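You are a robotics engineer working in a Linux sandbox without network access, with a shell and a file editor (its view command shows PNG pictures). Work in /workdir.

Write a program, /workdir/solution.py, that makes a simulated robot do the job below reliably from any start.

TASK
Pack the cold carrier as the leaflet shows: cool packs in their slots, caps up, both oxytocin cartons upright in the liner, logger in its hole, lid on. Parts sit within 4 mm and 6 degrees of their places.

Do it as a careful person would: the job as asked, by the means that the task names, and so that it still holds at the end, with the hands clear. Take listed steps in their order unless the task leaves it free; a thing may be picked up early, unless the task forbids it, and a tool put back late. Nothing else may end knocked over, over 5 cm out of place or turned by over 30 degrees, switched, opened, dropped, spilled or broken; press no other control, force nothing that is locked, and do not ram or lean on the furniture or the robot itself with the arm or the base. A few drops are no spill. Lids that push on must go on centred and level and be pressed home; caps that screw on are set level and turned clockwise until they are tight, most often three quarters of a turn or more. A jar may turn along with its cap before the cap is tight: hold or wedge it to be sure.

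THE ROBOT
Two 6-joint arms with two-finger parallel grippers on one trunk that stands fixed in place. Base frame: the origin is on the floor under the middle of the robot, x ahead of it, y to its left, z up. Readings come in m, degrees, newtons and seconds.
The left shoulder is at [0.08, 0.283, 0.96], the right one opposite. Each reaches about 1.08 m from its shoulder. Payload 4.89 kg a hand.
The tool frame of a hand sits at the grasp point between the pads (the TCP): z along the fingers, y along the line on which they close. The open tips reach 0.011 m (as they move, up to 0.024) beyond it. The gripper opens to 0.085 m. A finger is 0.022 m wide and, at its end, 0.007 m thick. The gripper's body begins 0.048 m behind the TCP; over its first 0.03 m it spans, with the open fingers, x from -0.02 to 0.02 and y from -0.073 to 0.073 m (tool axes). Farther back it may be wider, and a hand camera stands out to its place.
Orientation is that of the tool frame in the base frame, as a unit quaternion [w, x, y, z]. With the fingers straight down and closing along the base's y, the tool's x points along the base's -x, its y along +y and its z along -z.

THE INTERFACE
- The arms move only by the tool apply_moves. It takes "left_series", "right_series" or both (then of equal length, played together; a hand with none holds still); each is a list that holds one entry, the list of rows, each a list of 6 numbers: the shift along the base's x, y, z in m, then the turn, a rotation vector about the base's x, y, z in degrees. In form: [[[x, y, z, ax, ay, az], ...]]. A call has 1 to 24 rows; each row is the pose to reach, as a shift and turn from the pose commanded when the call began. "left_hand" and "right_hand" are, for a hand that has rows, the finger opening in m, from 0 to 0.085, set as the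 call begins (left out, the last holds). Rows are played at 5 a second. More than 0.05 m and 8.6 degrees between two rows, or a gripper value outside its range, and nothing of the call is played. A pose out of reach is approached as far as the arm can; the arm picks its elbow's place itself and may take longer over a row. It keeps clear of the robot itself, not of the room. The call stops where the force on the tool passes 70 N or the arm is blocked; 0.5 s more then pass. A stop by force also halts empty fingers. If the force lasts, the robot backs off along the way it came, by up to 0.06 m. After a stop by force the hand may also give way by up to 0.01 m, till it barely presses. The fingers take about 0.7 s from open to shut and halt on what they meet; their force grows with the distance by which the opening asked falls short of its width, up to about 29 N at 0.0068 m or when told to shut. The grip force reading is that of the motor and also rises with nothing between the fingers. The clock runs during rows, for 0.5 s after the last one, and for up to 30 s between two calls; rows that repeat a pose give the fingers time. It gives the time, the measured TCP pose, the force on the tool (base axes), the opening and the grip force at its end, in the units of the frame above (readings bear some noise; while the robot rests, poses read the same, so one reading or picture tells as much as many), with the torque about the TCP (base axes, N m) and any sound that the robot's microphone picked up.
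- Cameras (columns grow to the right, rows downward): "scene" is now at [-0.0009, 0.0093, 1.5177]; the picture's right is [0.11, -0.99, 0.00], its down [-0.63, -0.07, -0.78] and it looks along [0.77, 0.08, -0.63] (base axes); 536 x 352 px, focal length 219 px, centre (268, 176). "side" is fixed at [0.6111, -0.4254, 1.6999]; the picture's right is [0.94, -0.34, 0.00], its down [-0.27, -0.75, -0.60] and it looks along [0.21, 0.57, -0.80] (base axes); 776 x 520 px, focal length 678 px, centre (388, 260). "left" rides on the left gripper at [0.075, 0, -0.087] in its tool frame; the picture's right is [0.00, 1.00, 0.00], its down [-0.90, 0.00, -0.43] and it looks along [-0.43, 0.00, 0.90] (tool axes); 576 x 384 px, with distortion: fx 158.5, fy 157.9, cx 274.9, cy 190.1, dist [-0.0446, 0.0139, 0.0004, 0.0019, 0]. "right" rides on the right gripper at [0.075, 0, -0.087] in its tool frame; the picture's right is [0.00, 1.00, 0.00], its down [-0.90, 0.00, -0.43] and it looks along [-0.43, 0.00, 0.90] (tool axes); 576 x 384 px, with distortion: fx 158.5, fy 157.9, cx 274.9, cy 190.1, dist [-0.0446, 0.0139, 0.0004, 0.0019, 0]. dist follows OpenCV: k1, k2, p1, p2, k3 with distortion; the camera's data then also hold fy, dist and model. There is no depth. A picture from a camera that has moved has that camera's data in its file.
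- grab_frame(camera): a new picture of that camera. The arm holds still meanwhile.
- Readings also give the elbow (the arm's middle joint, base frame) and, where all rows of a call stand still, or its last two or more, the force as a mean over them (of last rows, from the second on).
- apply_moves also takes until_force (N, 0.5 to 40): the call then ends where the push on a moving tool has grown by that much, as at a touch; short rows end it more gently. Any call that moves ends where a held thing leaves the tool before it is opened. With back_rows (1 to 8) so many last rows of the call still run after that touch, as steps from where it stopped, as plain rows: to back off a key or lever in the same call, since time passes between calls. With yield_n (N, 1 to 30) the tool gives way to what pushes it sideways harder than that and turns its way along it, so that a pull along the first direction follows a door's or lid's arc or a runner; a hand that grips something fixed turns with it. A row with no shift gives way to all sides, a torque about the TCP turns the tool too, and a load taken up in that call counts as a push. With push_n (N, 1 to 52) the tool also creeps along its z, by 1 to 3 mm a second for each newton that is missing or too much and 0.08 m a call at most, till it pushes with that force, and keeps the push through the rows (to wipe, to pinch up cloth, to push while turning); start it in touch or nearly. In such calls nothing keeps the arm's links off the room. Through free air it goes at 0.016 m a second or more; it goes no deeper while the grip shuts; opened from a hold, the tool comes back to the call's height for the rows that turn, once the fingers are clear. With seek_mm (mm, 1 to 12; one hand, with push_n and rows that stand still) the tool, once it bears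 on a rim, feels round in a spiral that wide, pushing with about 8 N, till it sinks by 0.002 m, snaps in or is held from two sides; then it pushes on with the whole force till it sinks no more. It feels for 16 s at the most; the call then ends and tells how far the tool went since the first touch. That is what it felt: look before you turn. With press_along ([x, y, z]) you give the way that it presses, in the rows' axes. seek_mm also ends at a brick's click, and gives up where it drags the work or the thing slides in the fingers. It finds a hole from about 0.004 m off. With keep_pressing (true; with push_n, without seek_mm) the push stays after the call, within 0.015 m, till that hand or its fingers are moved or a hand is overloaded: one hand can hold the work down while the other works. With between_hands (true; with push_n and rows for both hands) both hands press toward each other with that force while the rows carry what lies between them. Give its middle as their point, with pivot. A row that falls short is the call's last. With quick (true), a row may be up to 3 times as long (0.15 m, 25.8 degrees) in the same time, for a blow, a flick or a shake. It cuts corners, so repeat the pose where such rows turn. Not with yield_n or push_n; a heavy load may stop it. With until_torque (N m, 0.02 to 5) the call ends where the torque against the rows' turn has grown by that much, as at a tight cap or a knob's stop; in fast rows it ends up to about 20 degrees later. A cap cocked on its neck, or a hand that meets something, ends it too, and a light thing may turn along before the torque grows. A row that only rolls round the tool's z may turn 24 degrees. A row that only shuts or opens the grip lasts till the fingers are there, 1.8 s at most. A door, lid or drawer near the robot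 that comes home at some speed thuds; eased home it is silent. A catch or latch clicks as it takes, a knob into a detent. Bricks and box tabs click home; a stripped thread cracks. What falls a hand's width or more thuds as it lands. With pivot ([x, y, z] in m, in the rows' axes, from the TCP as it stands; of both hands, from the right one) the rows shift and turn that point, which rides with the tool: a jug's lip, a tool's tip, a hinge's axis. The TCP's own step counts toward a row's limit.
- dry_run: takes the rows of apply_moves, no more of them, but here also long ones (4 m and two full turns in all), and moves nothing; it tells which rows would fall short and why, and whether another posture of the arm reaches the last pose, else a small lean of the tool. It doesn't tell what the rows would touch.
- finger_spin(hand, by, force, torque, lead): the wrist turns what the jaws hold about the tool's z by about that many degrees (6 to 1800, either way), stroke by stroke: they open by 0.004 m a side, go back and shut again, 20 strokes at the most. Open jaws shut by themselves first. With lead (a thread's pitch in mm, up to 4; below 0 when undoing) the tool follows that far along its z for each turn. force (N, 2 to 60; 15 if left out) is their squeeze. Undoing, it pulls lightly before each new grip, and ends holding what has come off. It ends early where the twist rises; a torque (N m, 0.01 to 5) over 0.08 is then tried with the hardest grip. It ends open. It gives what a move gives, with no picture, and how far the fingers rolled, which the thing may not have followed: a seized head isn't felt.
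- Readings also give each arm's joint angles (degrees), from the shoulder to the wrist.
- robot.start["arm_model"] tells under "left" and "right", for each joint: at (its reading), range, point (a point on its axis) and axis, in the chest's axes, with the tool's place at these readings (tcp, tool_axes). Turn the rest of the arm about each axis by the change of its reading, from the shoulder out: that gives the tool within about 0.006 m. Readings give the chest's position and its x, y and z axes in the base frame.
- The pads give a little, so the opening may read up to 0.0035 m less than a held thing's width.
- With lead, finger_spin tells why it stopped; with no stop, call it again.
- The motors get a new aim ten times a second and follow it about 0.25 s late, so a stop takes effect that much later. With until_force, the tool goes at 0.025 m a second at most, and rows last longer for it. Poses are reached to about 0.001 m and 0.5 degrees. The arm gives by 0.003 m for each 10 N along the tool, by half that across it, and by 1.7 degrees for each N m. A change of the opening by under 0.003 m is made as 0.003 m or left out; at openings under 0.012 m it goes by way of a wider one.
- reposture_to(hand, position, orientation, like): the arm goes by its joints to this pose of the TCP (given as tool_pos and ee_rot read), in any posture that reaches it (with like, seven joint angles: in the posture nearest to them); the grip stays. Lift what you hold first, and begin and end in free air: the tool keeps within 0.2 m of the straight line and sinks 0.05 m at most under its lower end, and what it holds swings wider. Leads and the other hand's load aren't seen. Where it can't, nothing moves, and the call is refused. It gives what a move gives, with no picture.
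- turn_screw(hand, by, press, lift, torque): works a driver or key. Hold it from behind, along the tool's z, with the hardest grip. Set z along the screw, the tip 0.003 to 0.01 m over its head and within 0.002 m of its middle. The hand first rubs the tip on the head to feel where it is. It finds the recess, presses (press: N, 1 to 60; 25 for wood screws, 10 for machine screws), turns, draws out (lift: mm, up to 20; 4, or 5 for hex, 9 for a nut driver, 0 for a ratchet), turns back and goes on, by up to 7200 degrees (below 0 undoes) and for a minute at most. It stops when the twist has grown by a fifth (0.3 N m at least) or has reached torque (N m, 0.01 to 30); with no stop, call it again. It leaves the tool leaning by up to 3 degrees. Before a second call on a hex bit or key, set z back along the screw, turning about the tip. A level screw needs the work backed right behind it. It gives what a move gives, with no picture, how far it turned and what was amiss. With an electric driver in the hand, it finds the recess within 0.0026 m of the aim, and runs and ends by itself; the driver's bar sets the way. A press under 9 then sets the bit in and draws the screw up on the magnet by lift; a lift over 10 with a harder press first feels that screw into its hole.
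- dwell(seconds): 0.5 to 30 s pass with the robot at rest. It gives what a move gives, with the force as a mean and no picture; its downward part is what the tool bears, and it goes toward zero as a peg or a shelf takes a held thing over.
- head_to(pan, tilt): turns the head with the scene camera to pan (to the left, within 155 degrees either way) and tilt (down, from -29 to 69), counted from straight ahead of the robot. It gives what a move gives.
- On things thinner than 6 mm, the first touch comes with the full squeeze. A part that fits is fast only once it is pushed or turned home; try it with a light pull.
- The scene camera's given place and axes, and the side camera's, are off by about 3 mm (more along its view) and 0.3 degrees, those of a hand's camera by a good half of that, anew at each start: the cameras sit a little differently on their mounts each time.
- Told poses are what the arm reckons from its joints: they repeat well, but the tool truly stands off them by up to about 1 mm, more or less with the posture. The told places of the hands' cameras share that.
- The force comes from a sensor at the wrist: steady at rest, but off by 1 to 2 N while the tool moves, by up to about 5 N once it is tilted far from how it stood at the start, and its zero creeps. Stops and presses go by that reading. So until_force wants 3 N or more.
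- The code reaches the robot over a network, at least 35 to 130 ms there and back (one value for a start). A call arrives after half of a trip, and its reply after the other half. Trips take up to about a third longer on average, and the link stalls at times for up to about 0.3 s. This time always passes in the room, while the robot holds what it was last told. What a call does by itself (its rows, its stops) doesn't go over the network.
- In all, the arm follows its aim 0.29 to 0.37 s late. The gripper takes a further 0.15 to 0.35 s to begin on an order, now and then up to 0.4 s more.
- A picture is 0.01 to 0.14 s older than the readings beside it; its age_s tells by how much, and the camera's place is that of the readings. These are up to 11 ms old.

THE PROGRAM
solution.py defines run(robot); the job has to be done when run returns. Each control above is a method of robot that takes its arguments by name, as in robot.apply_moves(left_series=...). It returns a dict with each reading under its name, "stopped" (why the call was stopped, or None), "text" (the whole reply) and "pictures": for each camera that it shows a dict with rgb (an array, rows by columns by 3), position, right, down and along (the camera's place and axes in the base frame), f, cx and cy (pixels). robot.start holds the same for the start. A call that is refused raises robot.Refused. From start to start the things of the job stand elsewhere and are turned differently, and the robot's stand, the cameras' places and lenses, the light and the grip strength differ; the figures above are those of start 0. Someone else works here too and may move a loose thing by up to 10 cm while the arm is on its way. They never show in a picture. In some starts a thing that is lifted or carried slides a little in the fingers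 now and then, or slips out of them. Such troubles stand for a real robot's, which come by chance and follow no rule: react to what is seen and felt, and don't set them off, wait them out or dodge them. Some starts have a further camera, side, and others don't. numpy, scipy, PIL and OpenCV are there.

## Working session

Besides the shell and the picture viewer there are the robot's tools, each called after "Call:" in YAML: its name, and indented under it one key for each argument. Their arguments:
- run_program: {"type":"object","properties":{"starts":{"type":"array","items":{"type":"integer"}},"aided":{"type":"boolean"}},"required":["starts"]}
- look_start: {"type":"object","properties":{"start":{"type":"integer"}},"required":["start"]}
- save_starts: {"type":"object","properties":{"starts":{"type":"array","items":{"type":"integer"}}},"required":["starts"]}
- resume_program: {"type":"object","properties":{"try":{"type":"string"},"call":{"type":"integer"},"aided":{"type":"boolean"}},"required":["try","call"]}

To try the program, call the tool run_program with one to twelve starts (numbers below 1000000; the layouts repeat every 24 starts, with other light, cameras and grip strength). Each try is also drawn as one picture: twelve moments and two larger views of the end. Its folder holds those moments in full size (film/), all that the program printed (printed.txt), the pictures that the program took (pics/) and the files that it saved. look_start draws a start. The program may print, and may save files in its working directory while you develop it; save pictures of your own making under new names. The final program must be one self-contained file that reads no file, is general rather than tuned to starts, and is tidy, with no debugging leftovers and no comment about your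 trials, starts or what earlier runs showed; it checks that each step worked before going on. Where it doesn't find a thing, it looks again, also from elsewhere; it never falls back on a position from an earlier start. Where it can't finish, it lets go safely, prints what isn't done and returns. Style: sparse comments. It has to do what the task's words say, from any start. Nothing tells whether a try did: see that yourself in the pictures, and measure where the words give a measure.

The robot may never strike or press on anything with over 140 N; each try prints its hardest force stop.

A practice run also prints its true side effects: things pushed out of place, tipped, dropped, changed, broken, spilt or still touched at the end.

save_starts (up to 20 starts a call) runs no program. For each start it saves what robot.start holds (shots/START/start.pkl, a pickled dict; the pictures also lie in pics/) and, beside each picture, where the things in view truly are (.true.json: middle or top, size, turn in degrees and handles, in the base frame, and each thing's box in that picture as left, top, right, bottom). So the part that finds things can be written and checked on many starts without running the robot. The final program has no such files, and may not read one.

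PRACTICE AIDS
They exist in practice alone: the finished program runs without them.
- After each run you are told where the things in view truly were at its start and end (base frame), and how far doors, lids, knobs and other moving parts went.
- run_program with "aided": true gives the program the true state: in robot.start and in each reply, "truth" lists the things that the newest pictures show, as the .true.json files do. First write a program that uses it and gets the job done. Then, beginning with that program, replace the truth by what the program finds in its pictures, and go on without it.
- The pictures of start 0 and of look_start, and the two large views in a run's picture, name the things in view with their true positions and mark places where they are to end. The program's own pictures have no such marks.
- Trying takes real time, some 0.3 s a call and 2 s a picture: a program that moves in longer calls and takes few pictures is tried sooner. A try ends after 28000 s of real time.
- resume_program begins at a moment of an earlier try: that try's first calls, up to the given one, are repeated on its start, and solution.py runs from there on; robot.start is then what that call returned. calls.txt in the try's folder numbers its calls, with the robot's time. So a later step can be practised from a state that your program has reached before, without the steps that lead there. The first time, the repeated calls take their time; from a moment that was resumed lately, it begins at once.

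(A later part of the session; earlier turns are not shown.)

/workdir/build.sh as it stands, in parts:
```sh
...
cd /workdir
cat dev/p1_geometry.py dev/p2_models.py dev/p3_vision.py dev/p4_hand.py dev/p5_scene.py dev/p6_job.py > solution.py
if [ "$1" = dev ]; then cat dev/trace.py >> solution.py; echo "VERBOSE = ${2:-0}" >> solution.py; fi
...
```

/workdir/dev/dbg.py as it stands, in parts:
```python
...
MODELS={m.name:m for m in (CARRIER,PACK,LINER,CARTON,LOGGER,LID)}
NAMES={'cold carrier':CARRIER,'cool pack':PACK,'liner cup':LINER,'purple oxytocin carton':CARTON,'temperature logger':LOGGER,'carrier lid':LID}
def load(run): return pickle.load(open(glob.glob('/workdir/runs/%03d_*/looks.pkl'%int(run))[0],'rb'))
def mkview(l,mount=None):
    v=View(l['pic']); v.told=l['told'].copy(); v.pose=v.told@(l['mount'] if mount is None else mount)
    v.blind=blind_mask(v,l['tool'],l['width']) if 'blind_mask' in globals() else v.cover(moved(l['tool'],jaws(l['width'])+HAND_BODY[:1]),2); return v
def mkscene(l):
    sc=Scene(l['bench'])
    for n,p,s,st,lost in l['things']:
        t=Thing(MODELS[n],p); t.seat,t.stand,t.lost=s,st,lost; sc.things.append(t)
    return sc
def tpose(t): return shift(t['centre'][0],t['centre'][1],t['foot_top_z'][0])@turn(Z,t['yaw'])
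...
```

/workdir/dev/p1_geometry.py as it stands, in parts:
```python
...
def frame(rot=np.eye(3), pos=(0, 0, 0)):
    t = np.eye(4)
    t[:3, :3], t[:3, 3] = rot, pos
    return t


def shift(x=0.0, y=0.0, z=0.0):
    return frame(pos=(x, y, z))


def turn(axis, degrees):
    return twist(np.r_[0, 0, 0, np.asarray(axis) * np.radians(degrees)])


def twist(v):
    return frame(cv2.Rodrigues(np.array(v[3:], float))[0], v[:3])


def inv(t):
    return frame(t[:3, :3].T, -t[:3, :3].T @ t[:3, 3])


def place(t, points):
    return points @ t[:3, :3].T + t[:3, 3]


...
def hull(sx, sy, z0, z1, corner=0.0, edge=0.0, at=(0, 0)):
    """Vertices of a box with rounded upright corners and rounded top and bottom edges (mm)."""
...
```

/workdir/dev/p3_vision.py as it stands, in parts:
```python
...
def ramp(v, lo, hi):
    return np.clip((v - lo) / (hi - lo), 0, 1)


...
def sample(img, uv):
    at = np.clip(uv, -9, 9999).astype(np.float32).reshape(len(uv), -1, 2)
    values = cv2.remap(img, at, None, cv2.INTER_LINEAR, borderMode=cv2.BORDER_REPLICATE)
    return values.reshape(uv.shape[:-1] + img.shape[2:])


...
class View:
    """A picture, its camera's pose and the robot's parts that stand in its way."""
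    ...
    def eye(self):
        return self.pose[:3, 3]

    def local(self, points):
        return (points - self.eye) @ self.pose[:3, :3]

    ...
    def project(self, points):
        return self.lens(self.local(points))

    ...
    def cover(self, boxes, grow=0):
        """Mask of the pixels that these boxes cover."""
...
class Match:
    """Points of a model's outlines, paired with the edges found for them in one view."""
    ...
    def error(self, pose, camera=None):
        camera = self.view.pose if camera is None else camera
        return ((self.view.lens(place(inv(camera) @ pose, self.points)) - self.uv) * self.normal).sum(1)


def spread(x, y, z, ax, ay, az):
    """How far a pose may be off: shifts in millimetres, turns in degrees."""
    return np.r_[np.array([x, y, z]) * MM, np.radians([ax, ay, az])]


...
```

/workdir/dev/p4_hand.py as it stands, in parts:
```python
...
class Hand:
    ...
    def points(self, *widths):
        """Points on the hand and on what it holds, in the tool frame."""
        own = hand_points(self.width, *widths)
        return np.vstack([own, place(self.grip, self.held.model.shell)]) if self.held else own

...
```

```bash
cd /workdir && cat >> dev/dbg.py <<'E'
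def loadall(*pats):
    return {f.split('/')[-2]:pickle.load(open(f,'rb')) for p in pats for f in sorted(glob.glob('/workdir/runs/%s*/looks.pkl'%p))}
def truth_of(l,model,pose):
    c=place(pose,model.middle); ts=[t for t in l['truth'] if NAMES.get(t['name']) is model]
    if not ts: return None
    t=min(ts,key=lambda t:np.linalg.norm(np.array(t['centre'])-c))
    return t if np.linalg.norm(np.array(t['centre'])-c)<0.012 else None
E
cat > t.py <<'E'
exec(open('dev/dbg.py').read())
R=loadall('011','012'); rows={}
for name,L in R.items():
    mo={h:[l for l in L if l['hand']==h][-1]['mount'] for h in('left','right')}
    first=[l for l in L if len(l['things'])==10][0]
    for i,l in enumerate(L):
        v=mkview(l,mo[l['hand']]); sc=mkscene(l if len(l['things'])==10 else first)
        held=None if l['held'] is None else sc.things[l['held']]
        if held: held.pose=l['tool']@l['grip']
        for th in sc.things:
            t=truth_of(l,th.model,th.pose)
            if t is None or t['tilt']>0 or th is held or np.linalg.norm(th.middle-v.eye)>0.36: continue
            P=tpose(t); m=Match(v,th.model,P,sc.cover(th),3)
            if len(m.points)<10: continue
            e=m.error(P); 
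            # sensitivity to growth of each half axis / top / bottom
            def sens(d): return ((v.project(place(P,m.points+d*1e-4))-v.project(place(P,m.points)))*m.normal).sum(1)*10
            p=m.points; S=[sens(np.sign(p)*X),sens(np.sign(p)*Y),sens(p[:,2:]/th.model.size[2]*Z),sens((1-p[:,2:]/th.model.size[2])*Z)]
            rows.setdefault((th.model.name,th.seat is not None),[]).append(np.c_[e,np.ones(len(e)),np.array(S).T,m.sure,p*1e3,np.full(len(e),list(R).index(name))])
pickle.dump(rows,open('/tmp/rows.pkl','wb'))
for k,r in rows.items():
    r=np.vstack(r); r=r[r[:,6]>0]; w=np.ones(len(r))
    for it in range(8):
        x=np.linalg.solve((r[:,1:6].T*w)@r[:,1:6]+np.eye(5)*3,-(r[:,1:6].T*w)@r[:,0]); res=r[:,0]+r[:,1:6]@x; w=1/(1+(res/.7)**2)
    print(k,len(r),'px bias, dx, dy, dtop, dbot',x,'mad %.2f'%np.median(abs(res)),'median e by run',[round(np.median(r[r[:,-1]==i,0]),2) for i in range(len(R))])
E
time python t.py
```

```text
('carrier', False) 59763 px bias, dx, dy, dtop, dbot [ 0.15 -0.05  0.15 -0.3  -1.4 ] mad 0.39 median e by run [np.float64(-0.08), np.float64(-0.21), np.float64(-0.16), np.float64(-0.19), np.float64(-0.19)]
('cool pack', False) 11755 px bias, dx, dy, dtop, dbot [-0.01 -0.15 -0.3  -0.83 -0.33] mad 0.53 median e by run [np.float64(0.41), np.float64(0.31), np.float64(0.41), np.float64(0.44), np.float64(0.3)]
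('lid', False) 10408 px bias, dx, dy, dtop, dbot [-0.05 -0.2   0.11  1.47 -1.59] mad 0.46 median e by run [np.float64(0.06), np.float64(0.0), np.float64(-0.3), np.float64(-0.04), np.float64(-0.32)]
('liner', False) 10049 px bias, dx, dy, dtop, dbot [-0.73  0.07  0.09 -0.76 -2.24] mad 0.53 median e by run [np.float64(0.76), np.float64(0.68), np.float64(0.73), np.float64(0.76), np.float64(0.57)]
('carton', False) 8804 px bias, dx, dy, dtop, dbot [-0.14 -0.14 -0.45 -0.76 -2.83] mad 0.53 median e by run [np.float64(0.26), np.float64(0.34), np.float64(0.31), np.float64(0.22), np.float64(0.21)]
('logger', False) 3933 px bias, dx, dy, dtop, dbot [ 0.01 -0.14  0.11 -1.    0.3 ] mad 0.48 median e by run [np.float64(0.14), np.float64(0.15), np.float64(0.21), np.float64(0.34), np.float64(-0.05)]
('cool pack', True) 9181 px bias, dx, dy, dtop, dbot [ 0.03 -0.04 -0.1  -0.48 -0.22] mad 0.61 median e by run [np.float64(0.36), np.float64(0.26), np.float64(0.29), np.float64(0.24), np.float64(0.05)]
('liner', True) 353 px bias, dx, dy, dtop, dbot [ 0.61 -0.7  -0.85 -0.59  0.  ] mad 0.48 median e by run [np.float64(1.26), np.float64(0.98), np.float64(0.32), np.float64(0.49), np.float64(-0.73)]
('carton', True) 1014 px bias, dx, dy, dtop, dbot [ 0.49 -0.38 -0.66 -0.6  -0.  ] mad 0.65 median e by run [np.float64(0.45), np.float64(-0.17), np.float64(0.64), np.float64(0.28), np.float64(0.1)]
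real	0m21.695s
user	0m21.068s
sys	0m0.617s
```

```bash
cd /workdir && cat > t.py <<'E'
exec(open('dev/dbg.py').read())
R=loadall('011','012'); 
MODE=None
def edge(self, uv, normal, inner, outer, reach):
        steps = np.arange(-reach - 2, reach + 2.01, 0.5)
        line = uv[:, None] + steps[None, :, None] * normal[:, None]
        own = sample(self.maps[inner], line)
        other = sample(self.maps[outer], line) if outer else 1 - own
        rgb = sample(self.img, line)
        jump = np.linalg.norm(rgb[:, 6:-2] - rgb[:, 2:-6], axis=2)
        fits = np.minimum(own[:, :-8] + own[:, 1:-7], other[:, 8:] + other[:, 7:-1]) / 2
        score = ramp(fits, 0.3, 0.7) * np.sqrt(jump) / (1 + (steps[4:-4] / (reach + 1)) ** 2)
        best = score.argmax(1)
        rows = np.arange(len(uv))
        found = (fits[rows, best] > 0.45) & (jump[rows, best] > 0.04)
        d = steps[4:-4][best]
        lum,gam,W=MODE
        window = np.linspace(-W, W, 9)
        for _ in range(3):
            rgb = sample(self.img, uv[:, None] + (d[:, None] + window)[..., None] * normal[:, None])**gam
            if inner!='dark': rgb=rgb-(1-lum)*rgb.mean(2,keepdims=True)
            span = rgb[:, 0] - rgb[:, -1]
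            share = ((rgb - rgb[:, -1:]) * span[:, None]).sum(2) / np.maximum((span ** 2).sum(1), 1e-6)[:, None]
            d = d + np.clip((np.clip(share, -0.2, 1.2).sum(1) - 0.5) / 4*W - W, -0.7, 0.7)
        return d, found
View.edge=edge
modes=[(1,1,2),(0,1,2),(.3,1,2),(1,2.2,2),(0,2.2,2),(1,1,1.3),(0,1,3)]; rows={m:{} for m in modes}
for name,L in R.items():
    mo={h:[l for l in L if l['hand']==h][-1]['mount'] for h in('left','right')}
    first=[l for l in L if len(l['things'])==10][0]
    for i,l in enumerate(L[::2]):
        v=mkview(l,mo[l['hand']]); sc=mkscene(l if len(l['things'])==10 else first)
        held=None if l['held'] is None else sc.things[l['held']]
        if held: held.pose=l['tool']@l['grip']
        for th in sc.things:
            t=truth_of(l,th.model,th.pose)
            if t is None or t['tilt']>0 or th is held or th.seat is not None or np.linalg.norm(th.middle-v.eye)>0.33: continue
            P=tpose(t); cov=sc.cover(th)
            for MODE in modes:
                m=Match(v,th.model,P,cov,3)
                if len(m.points)<10: continue
                e=m.error(P); 
                def sens(d): return ((v.project(place(P,m.points+d*1e-4))-v.project(place(P,m.points)))*m.normal).sum(1)*10
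                p=m.points; S=[sens(np.sign(p)*X),sens(np.sign(p)*Y),sens(p[:,2:]/th.model.size[2]*Z),sens((1-p[:,2:]/th.model.size[2])*Z)]
                rows[MODE].setdefault(th.model.name,[]).append(np.c_[e,np.ones(len(e)),np.array(S).T,m.sure,p*1e3,np.full(len(e),list(R).index(name))])
for k in rows[modes[0]]:
  print(k)
  for MODE in modes:
    r=np.vstack(rows[MODE][k]); r=r[r[:,6]>0]; w=np.ones(len(r))
    for it in range(8):
        x=np.linalg.solve((r[:,1:6].T*w)@r[:,1:6]+np.eye(5)*3,-(r[:,1:6].T*w)@r[:,0]); res=r[:,0]+r[:,1:6]@x; w=1/(1+(res/.7)**2)
    print('  %-14s'%(MODE,),x,'mad %.2f raw %.2f'%(np.median(abs(res)),np.median(abs(r[:,0]))),np.array([np.median(r[r[:,-1]==i,0]) for i in range(len(R))]))
E
time python t.py
```

```text
carrier
  (1, 1, 2)      [ 0.23 -0.15  0.05 -0.37 -1.31] mad 0.38 raw 0.42 [-0.07 -0.19 -0.14 -0.17 -0.2 ]
  (0, 1, 2)      [ 0.43 -0.13  0.11 -1.01  0.62] mad 0.39 raw 0.46 [-0.19 -0.26 -0.24 -0.3  -0.34]
  (0.3, 1, 2)    [ 0.29 -0.12  0.07 -0.67 -0.74] mad 0.38 raw 0.43 [-0.11 -0.22 -0.17 -0.19 -0.23]
  (1, 2.2, 2)    [ 0.15 -0.11  0.07 -0.14 -1.9 ] mad 0.40 raw 0.44 [-0.01 -0.16 -0.14 -0.12 -0.2 ]
  (0, 2.2, 2)    [ 0.01  0.19  0.22 -0.41 -1.81] mad 0.78 raw 0.80 [-0.04 -0.21 -0.28 -0.07 -0.27]
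  (1, 1, 1.3)    [ 0.25 -0.14  0.07 -0.51 -0.95] mad 0.37 raw 0.42 [-0.07 -0.17 -0.12 -0.14 -0.22]
  (0, 1, 3)      [ 0.48 -0.12  0.15 -1.24  1.26] mad 0.44 raw 0.56 [-0.21 -0.32 -0.3  -0.32 -0.4 ]
cool pack
  (1, 1, 2)      [-0.01 -0.13 -0.29 -0.88 -0.24] mad 0.52 raw 0.63 [0.45 0.3  0.44 0.48 0.29]
  (0, 1, 2)      [-0.12 -0.12 -0.27 -0.97 -0.33] mad 0.51 raw 0.67 [0.52 0.4  0.58 0.58 0.42]
  (0.3, 1, 2)    [-0.05 -0.14 -0.29 -0.99 -0.33] mad 0.50 raw 0.65 [0.5  0.35 0.54 0.53 0.36]
  (1, 2.2, 2)    [ 0.09 -0.13 -0.37 -0.98 -0.24] mad 0.55 raw 0.65 [0.43 0.26 0.41 0.48 0.23]
  (0, 2.2, 2)    [ 0.06 -0.09 -0.35 -1.11 -0.37] mad 0.58 raw 0.72 [0.49 0.33 0.39 0.49 0.25]
  (1, 1, 1.3)    [ 0.04 -0.14 -0.26 -0.84 -0.23] mad 0.48 raw 0.58 [0.38 0.22 0.44 0.42 0.26]
  (0, 1, 3)      [-0.2  -0.1  -0.28 -0.95 -0.33] mad 0.54 raw 0.73 [0.64 0.49 0.63 0.72 0.48]
liner
  (1, 1, 2)      [-0.62 -0.07  0.   -1.03 -1.99] mad 0.52 raw 0.79 [0.98 0.79 0.77 0.89 0.61]
  (0, 1, 2)      [-0.07 -0.57 -0.35 -0.39  0.27] mad 0.37 raw 0.58 [0.68 0.54 0.51 0.57 0.45]
  (0.3, 1, 2)    [-0.36 -0.32 -0.18 -0.57 -1.07] mad 0.39 raw 0.69 [0.85 0.72 0.63 0.68 0.59]
  (1, 2.2, 2)    [-0.28 -0.27 -0.09 -0.83 -1.88] mad 0.52 raw 0.61 [0.7  0.65 0.44 0.59 0.41]
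  (0, 2.2, 2)    [-0.02 -0.18 -0.12 -0.61 -1.7 ] mad 0.63 raw 0.69 [0.49 0.36 0.16 0.41 0.43]
  (1, 1, 1.3)    [-0.52 -0.22 -0.04 -0.68 -1.62] mad 0.48 raw 0.72 [0.86 0.75 0.69 0.73 0.62]
  (0, 1, 3)      [ 0.05 -0.65 -0.37 -0.28  0.69] mad 0.41 raw 0.54 [0.62 0.45 0.4  0.49 0.33]
carton
  (1, 1, 2)      [-0.05 -0.23 -0.51 -0.73 -2.51] mad 0.43 raw 0.59 [0.29 0.35 0.38 0.03 0.26]
  (0, 1, 2)      [ 0.13 -0.4  -0.68 -0.33 -2.46] mad 0.36 raw 0.53 [0.2  0.26 0.32 0.22 0.18]
  (0.3, 1, 2)    [-0.04 -0.25 -0.52 -0.55 -2.59] mad 0.40 raw 0.57 [0.28 0.34 0.33 0.14 0.27]
  (1, 2.2, 2)    [-0.03 -0.16 -0.48 -0.98 -2.63] mad 0.45 raw 0.58 [ 0.24  0.31  0.28 -0.05  0.23]
  (0, 2.2, 2)    [ 0.69 -0.28 -0.72 -1.81 -3.83] mad 0.46 raw 0.89 [-0.18 -0.07 -0.2  -0.46 -0.47]
  (1, 1, 1.3)    [-0.01 -0.25 -0.54 -0.65 -2.55] mad 0.39 raw 0.59 [0.27 0.32 0.31 0.16 0.31]
  (0, 1, 3)      [ 0.22 -0.47 -0.73 -0.23 -2.4 ] mad 0.39 raw 0.51 [0.17 0.2  0.25 0.1  0.05]
logger
  (1, 1, 2)      [ 0.06 -0.11 -0.04 -0.81 -0.23] mad 0.47 raw 0.55 [ 0.15  0.1   0.02  0.21 -0.04]
  (0, 1, 2)      [ 0.04 -0.11 -0.04 -0.8  -0.31] mad 0.44 raw 0.52 [ 0.15  0.11  0.05  0.3  -0.02]
  (0.3, 1, 2)    [ 0.06 -0.11 -0.04 -0.81 -0.23] mad 0.45 raw 0.53 [ 0.15  0.1   0.04  0.24 -0.04]
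  (1, 2.2, 2)    [ 0.31 -0.08 -0.09 -0.85 -0.27] mad 0.48 raw 0.55 [-0.1  -0.16 -0.34 -0.18 -0.19]
  (0, 2.2, 2)    [ 0.25 -0.08 -0.08 -0.81 -0.44] mad 0.44 raw 0.51 [-0.08 -0.13 -0.27  0.02 -0.14]
  (1, 1, 1.3)    [-0.06  0.01 -0.01 -0.72 -0.16] mad 0.43 raw 0.49 [ 0.16  0.08  0.06  0.2  -0.03]
  (0, 1, 3)      [ 0.33 -0.43 -0.06 -1.03 -0.63] mad 0.50 raw 0.61 [ 0.16  0.12  0.04  0.32 -0.08]
lid
  (1, 1, 2)      [-0.15  0.03  0.24  1.02 -1.31] mad 0.48 raw 0.53 [ 0.09 -0.07 -0.24 -0.14 -0.35]
  (0, 1, 2)      [-0.39  0.    0.3   1.06 -0.82] mad 0.48 raw 0.50 [ 0.32  0.13 -0.06  0.15 -0.1 ]
  (0.3, 1, 2)    [-0.24  0.01  0.28  1.11 -1.23] mad 0.48 raw 0.51 [ 0.15 -0.01 -0.18 -0.06 -0.24]
  (1, 2.2, 2)    [ 0.02  0.06  0.24  1.03 -1.41] mad 0.47 raw 0.57 [-0.08 -0.23 -0.44 -0.38 -0.44]
  (0, 2.2, 2)    [ 0.25  0.2   0.21  1.45 -1.09] mad 0.55 raw 0.82 [-0.45 -0.58 -0.73 -0.84 -0.58]
  (1, 1, 1.3)    [-0.16  0.02  0.22  1.   -1.15] mad 0.47 raw 0.51 [ 0.11 -0.04 -0.18 -0.09 -0.32]
  (0, 1, 3)      [-0.47  0.03  0.32  1.1  -0.74] mad 0.48 raw 0.53 [ 0.38  0.21 -0.    0.19 -0.01]
real	0m24.163s
user	0m24.068s
sys	0m0.286s
```

```bash
cd /workdir && python - <<'E'
import re
s=open('dev/p3_vision.py').read()
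s=s.replace("""            span = rgb[:, 0] - rgb[:, -1]
""","""            rgb -= rgb.mean(2, keepdims=True) * (inner != "dark")
            span = rgb[:, 0] - rgb[:, -1]
""")
open('dev/p3_vision.py','w').write(s)
E
cat > dev/bundle.py <<'E'
exec(open('/workdir/dev/dbg.py').read())
R=loadall(*sys.argv[1:])
# params: sx sy z0 z1 corner edge ax ay ; free mask with sigma
SP={'carrier':[([127.3,127.3,86,94,.01,0,0,0],'s..z c'),([147.5,147.5,0,86,7.6,2,0,0],'s.zzce'),([100,0,23,68,0,0,0,-74],'x.zz  '),([19.7,19.7,94,94,9.85,0,48.56,-48.56],'r     h')],
'cool pack':[([64,20,0,98,3.8,3.8,0,0],'xy zr'),([13.6,13.6,98,106,6.8,.5,0,0],'r  z e')],
'liner':[([66,66,0,86,2,0,0,0],'s.zzc')],
'carton':[([57,28,45.5,100,0,0,0,0],'xyzz   y'),([57,14,100,100,0,0,0,-7],'xy     y'),([57,28,0,45.5,0,0,0,0],'xyz    y')],
'logger':[([17.6,17.6,0,64.5,8.8,0,0,0],'r'),([17.6,17.6,64.5,84,8.8,2,0,0],'r zz e')],
'lid':[([148,148,0,47,8.8,2,0,0],'s.zzce'),([70,16,45,72,5,5,0,0],'xy zr')]}
SP['carrier'][0]=([127.3,127.3,86,94,1,0,0,0],'s. zc')
def dirs(code):
    D=[]
    for i,c in enumerate(code):
        if c in ' .': continue
        d=np.zeros(8); d[i]=1
        if c=='s': d[1]=1
        if c=='r' and i==0: d[1]=1; d[4]=.5
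        if c=='r' and i==4: d[5]=1
        if c=='h': d[7]=-1
        D.append(d)
    return D
def H(p): return hull(p[0],p[1],p[2],p[3],p[4],p[5],(p[6],p[7]))
P={(m,k):np.array(o[0],float) for m in SP for k,o in enumerate(SP[m])}; P0={k:v.copy() for k,v in P.items()}
idx={}; sig=[]
def var(key,s):
    if key not in idx: idx[key]=np.arange(len(sig),len(sig)+len(s)); sig.extend(s)
    return idx[key]
for (m,k) in P: var((m,k),[2.]*len(dirs(SP[m][k][1])))
obs=[]
for name,L in R.items():
    if not any(len(l['things'])==10 for l in L) or not L[0]['truth']: continue
    mo={h:[l for l in L if l['hand']==h][-1]['mount'] for h in('left','right')}
    first=[l for l in L if len(l['things'])==10][0]
    for i,l in enumerate(L):
        v=mkview(l,mo[l['hand']]); sc=mkscene(l if len(l['things'])==10 else first)
        held=None if l['held'] is None else sc.things[l['held']]
        if held: held.pose=l['tool']@l['grip']
        for th in sc.things:
            t=truth_of(l,th.model,th.pose)
            if t is None or t['tilt']>(th is held) or np.linalg.norm(th.middle-v.eye)>0.33 or t['centre'][2]>.94 and th is not held: continue
            pose=tpose(t); sym=th.model.symmetry
            c=np.array(t['centre']); 
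            if th is held: pose=frame(pos=c)@turn(Z,t['yaw'])@shift(*-th.model.middle)
            obs.append((v,mo[l['hand']],th.model,pose,sc.cover(th),var((name,l['hand']),spread(2,2,2,.3,.3,.3)),var((name,i),spread(.35,.35,.35,.02,.02,.02)),
              var((name,t['name'],tuple(c),t['yaw']),spread(.3,.3,.3,.5,.5,.3) if th is held else spread(.3,.3,.02 if th.seat is None else .3,.01,.01,.3 if sym else .001)),var((name,'b',l['hand']),[.1]),var((name,'f',l['hand']),[.003]),th is held))
sig=np.array(sig); x=np.zeros(len(sig)); print(len(obs),len(sig))
for it,reach in enumerate((3,2,2,2)):
    for (m,k) in P:
        P[m,k]=P0[m,k]+x[idx[m,k]]@np.array(dirs(SP[m][k][1])); mod=MODELS[m]; mod.outlines[k]=(H(P[m,k]),)+tuple(mod.outlines[k][1:])
    dH={mk:np.array([(H(P[mk]+d*.01)-H(P[mk]))*100 for d in dirs(SP[mk[0]][mk[1]][1])]) for mk in P}
    A=np.diag(1/sig**2); b=-x/sig**2; st={}
    for v,mo,mod,pose,cov,im,il,ip,ib,iff,held in obs:
        if not hasattr(v,'f0'): v.f0=v.focal.copy()
        ids=np.r_[im,il,ip,ib,iff]
        def setup(y):
            v.pose=twist(np.r_[y[6:9],0,0,0])@v.told@mo@twist(y[:6])@twist(np.r_[0,0,0,y[9:12]]); v.focal=v.f0*(1+y[19])
            return pose@shift(*mod.middle)@twist(y[12:18])@shift(*-mod.middle)
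        y=x[ids]; T=setup(y); allo=mod.outlines; m=Match(v,mod,T,cov,reach)
        if len(m.points)<6: continue
        e=m.error(T)+y[18]; J=np.array([(m.error(setup(y+d*1e-5))+y[18]+d[18]*1e-5-e)*1e5 for d in np.eye(20)]); setup(y)
        # which outline, and which hull segment, each point lies on
        best=np.full(len(e),1e9); Jd=[np.zeros((len(dH[mod.name,k]),len(e))) for k in range(len(allo))]; own=np.zeros(len(e),int); D={}
        for k,o in enumerate(allo):
            c=v.local(place(T,o[0]))
            if c[:,2].min()<.01: continue
            ring=cv2.convexHull((c[:,:2]/c[:,2:]).astype(np.float32),returnPoints=False)[:,0]; r2=np.roll(ring,-1); a,bb=o[0][ring],o[0][r2]
            s=np.clip(((m.points[:,None]-a)*(bb-a)).sum(2)/np.maximum(((bb-a)**2).sum(1),1e-14),0,1); dist=np.linalg.norm(a+s[...,None]*(bb-a)-m.points[:,None],axis=2); j=dist.argmin(1); n=np.arange(len(e))
            D[k]=dH[mod.name,k][:,ring[j]]*(1-s[n,j])[:,None]+dH[mod.name,k][:,r2[j]]*s[n,j][:,None]
            own[dist[n,j]<best]=k; best=np.minimum(best,dist[n,j])
        for k in D:
            for q,d in enumerate(D[k]): Jd[k][q]=((v.project(place(T,m.points+d*.1))-v.project(place(T,m.points)))*m.normal).sum(1)*10*(own==k)
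            st.setdefault((mod.name,k,held),[]).extend(e[own==k])
        J=np.vstack([J]+Jd); ids=np.r_[ids,np.concatenate([idx[mod.name,k] for k in range(len(allo))])]
        w=2/(1+(e/(reach/4))**2); A[np.ix_(ids,ids)]+=(J*w)@J.T; b[ids]-=(J*w)@e
    x=x+np.linalg.solve(A,b)
C=np.sqrt(np.diag(np.linalg.inv(A)))
for (m,k) in P: print(m,k,P0[m,k]+x[idx[m,k]]@np.array(dirs(SP[m][k][1])),'+-',C[idx[m,k]],[(len(st[m,k,h]),round(float(np.median(np.abs(st[m,k,h]))),2)) for h in (False,True) if len(st.get((m,k,h),[]))])
for k,i in idx.items():
    if k[1] in('left','right'): print(k,x[i][:3]*1e3,np.degrees(x[i][3:]),'bias',x[idx[k[0],'b',k[1]]],'f%',x[idx[k[0],'f',k[1]]]*100)
print('look noise',np.std([x[i] for k,i in idx.items() if k[0] in R and isinstance(k[1],int)],0)*[1e3,1e3,1e3,57,57,57])
E
time python dev/bundle.py 011 012
```

```text
bash:  2509 Killed                     python dev/bundle.py 011 012

real	1m15.658s
user	1m11.158s
sys	0m4.701s
```

```bash
cd /workdir && free -m | head -2; python - <<'E'
s=open('dev/bundle.py').read()
s=s.replace("obs.append((v,mo","obs.append((l,mo")
s=s.replace("""    for v,mo,mod,pose,cov,im,il,ip,ib,iff,held in obs:
""","""    cur=None
    for l,mo,mod,pose,cov,im,il,ip,ib,iff,held in obs:
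        if l is not cur: cur=l; v=mkview(l,mo)
""")
open('dev/bundle.py','w').write(s)
E
time python dev/bundle.py 011 012
```

```text
               total        used        free      shared  buff/cache   available
Mem:            3984         239        3848          13          41        3744
2305 3598
carrier 0 [128.92 128.92  86.    93.62   2.2    0.     0.     0.  ] +- [0.03 0.04 0.1 ] [(27874, 0.14)]
carrier 1 [147.59 147.59   0.88  86.57   8.22   0.7    0.     0.  ] +- [0.04 0.14 0.13 0.05 0.18] [(31259, 0.13)]
carrier 2 [101.56   0.    22.69  69.06   0.     0.     0.   -74.  ] +- [0.11 0.12 0.07] [(3846, 0.16)]
carrier 3 [ 19.52  19.52  94.    94.     9.76   0.    48.63 -48.63] +- [0.03 0.01] [(4007, 0.12)]
cool pack 0 [63.63 19.79  0.   98.46  4.2   4.2   0.    0.  ] +- [0.04 0.03 0.03 0.05] [(20142, 0.16), (3587, 0.12)]
cool pack 1 [ 14.13  14.13  98.   106.02   7.06   0.95   0.     0.  ] +- [0.03 0.05 0.05] [(10284, 0.15), (833, 0.16)]
liner 0 [65.57 65.57  1.72 86.3   3.06  0.    0.    0.  ] +- [0.04 0.12 0.04 0.08] [(9510, 0.15), (1141, 0.16)]
carton 0 [ 56.29  27.47  44.61 100.01   0.     0.     0.     0.07] +- [0.04 0.04 0.05 0.03 0.06] [(7180, 0.15), (1912, 0.18)]
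carton 1 [ 59.02  14.75 100.   100.     0.     0.     0.    -7.45] +- [0.14 0.03 0.06] [(4937, 0.15), (1475, 0.14)]
carton 2 [58.05 27.74 -1.   45.5   0.    0.    0.   -0.38] +- [0.21 0.37 0.52 0.14] [(227, 1.13), (922, 0.29)]
logger 0 [17.64 17.64  0.   64.5   8.82  0.    0.    0.  ] +- [0.11] [(139, 0.28), (213, 0.21)]
logger 1 [17.57 17.57 65.63 83.42  8.78  0.8   0.    0.  ] +- [0.05 0.16 0.15 0.25] [(2744, 0.19), (164, 0.17)]
lid 0 [147.28 147.28   0.36  47.65   8.02   0.7    0.     0.  ] +- [0.08 0.14 0.11 0.12 0.19] [(5545, 0.13), (1108, 0.09)]
lid 1 [70.48 17.15 45.   72.38  4.98  4.98  0.    0.  ] +- [0.14 0.26 0.1  0.28] [(1116, 0.11), (32, 0.59)]
('011_start0', 'left') [ 0.59 -0.07 -1.75] [-0.13 -0.11 -0.05] bias [-0.05] f% [0.24]
('011_start0', 'right') [-0.67 -0.42 -1.17] [-0.09  0.1   0.26] bias [-0.06] f% [0.09]
('012_start0', 'left') [ 0.62 -0.52 -1.34] [-0.22 -0.09 -0.11] bias [-0.06] f% [0.24]
('012_start0', 'right') [ 0.08 -0.39 -1.11] [-0.11 -0.11  0.34] bias [-0.05] f% [0.18]
('012_start1', 'left') [ 0.59  0.4  -0.96] [ 0.04 -0.07 -0.11] bias [-0.07] f% [0.08]
('012_start1', 'right') [-0.37  0.58 -0.69] [ 0.09 -0.09  0.16] bias [-0.1] f% [0.02]
('012_start2', 'left') [ 0.86  0.44 -1.78] [-0.15 -0.31  0.22] bias [-0.04] f% [0.05]
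('012_start2', 'right') [-0.57 -0.21 -0.14] [-0.01  0.16  0.19] bias [-0.04] f% [-0.04]
('012_start3', 'left') [-0.26  0.35 -1.02] [ 0.04  0.07 -0.2 ] bias [-0.04] f% [0.26]
('012_start3', 'right') [-0.03 -0.24 -0.51] [-0.04  0.08 -0.26] bias [-0.08] f% [0.07]
look noise [0.24 0.22 0.2  0.   0.01 0.01]
real	2m1.996s
user	2m0.302s
sys	0m2.656s
```

```bash
cd /workdir && sed -i "s/l\['hand'\]),\[.003\])/l['hand']),[.0002])/; s/enumerate((3,2,2,2))/enumerate((3,2,2,2,2))/" dev/bundle.py && time python dev/bundle.py 011 012
```

```text
2305 3598
carrier 0 [128.9  128.9   86.    93.63   2.18   0.     0.     0.  ] +- [0.03 0.04 0.1 ] [(27864, 0.14)]
carrier 1 [147.59 147.59   0.94  86.54   8.21   0.68   0.     0.  ] +- [0.04 0.13 0.12 0.05 0.17] [(31258, 0.13)]
carrier 2 [101.56   0.    22.69  69.     0.     0.     0.   -74.  ] +- [0.12 0.12 0.07] [(3842, 0.15)]
carrier 3 [ 19.48  19.48  94.    94.     9.74   0.    48.63 -48.63] +- [0.03 0.01] [(4001, 0.12)]
cool pack 0 [63.61 19.75  0.   98.44  4.19  4.19  0.    0.  ] +- [0.04 0.03 0.03 0.05] [(20129, 0.16), (3589, 0.12)]
cool pack 1 [ 14.1   14.1   98.   106.     7.05   0.95   0.     0.  ] +- [0.03 0.05 0.05] [(10270, 0.15), (829, 0.16)]
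liner 0 [65.53 65.53  1.78 86.3   3.03  0.    0.    0.  ] +- [0.04 0.12 0.04 0.08] [(9493, 0.15), (1143, 0.16)]
carton 0 [ 56.26  27.46  44.66 100.01   0.     0.     0.     0.06] +- [0.04 0.04 0.05 0.03 0.06] [(7168, 0.15), (1901, 0.18)]
carton 1 [ 59.01  14.73 100.   100.     0.     0.     0.    -7.45] +- [0.14 0.03 0.06] [(4928, 0.15), (1473, 0.13)]
carton 2 [58.18 27.39 -1.22 45.5   0.    0.    0.   -0.43] +- [0.21 0.37 0.52 0.14] [(228, 1.13), (923, 0.29)]
logger 0 [17.58 17.58  0.   64.5   8.79  0.    0.    0.  ] +- [0.11] [(142, 0.29), (212, 0.21)]
logger 1 [17.53 17.53 65.62 83.4   8.77  0.8   0.    0.  ] +- [0.05 0.16 0.15 0.25] [(2747, 0.19), (164, 0.17)]
lid 0 [147.29 147.29   0.42  47.69   8.04   0.71   0.     0.  ] +- [0.08 0.14 0.11 0.12 0.19] [(5537, 0.14), (1108, 0.08)]
lid 1 [70.47 17.12 45.   72.42  4.96  4.96  0.    0.  ] +- [0.14 0.26 0.11 0.28] [(1116, 0.11), (32, 0.57)]
('011_start0', 'left') [ 0.62 -0.04 -1.44] [-0.12 -0.12 -0.05] bias [-0.03] f% [0.03]
('011_start0', 'right') [-0.68 -0.41 -1.05] [-0.09  0.1   0.27] bias [-0.05] f% [0.]
('012_start0', 'left') [ 0.65 -0.48 -1.01] [-0.21 -0.09 -0.11] bias [-0.04] f% [0.03]
('012_start0', 'right') [ 0.06 -0.38 -0.84] [-0.11 -0.11  0.34] bias [-0.03] f% [0.01]
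('012_start1', 'left') [ 0.6   0.4  -0.87] [ 0.04 -0.07 -0.12] bias [-0.06] f% [0.01]
('012_start1', 'right') [-0.36  0.58 -0.69] [ 0.09 -0.1   0.16] bias [-0.09] f% [0.]
('012_start2', 'left') [ 0.87  0.45 -1.75] [-0.15 -0.31  0.23] bias [-0.02] f% [0.01]
('012_start2', 'right') [-0.57 -0.22 -0.22] [-0.01  0.16  0.19] bias [-0.03] f% [-0.]
('012_start3', 'left') [-0.26  0.34 -0.68] [ 0.03  0.07 -0.2 ] bias [-0.02] f% [0.03]
('012_start3', 'right') [-0.02 -0.24 -0.45] [-0.04  0.07 -0.26] bias [-0.06] f% [0.01]
look noise [0.25 0.22 0.19 0.   0.01 0.01]
real	2m26.847s
user	2m25.589s
sys	0m2.627s
```

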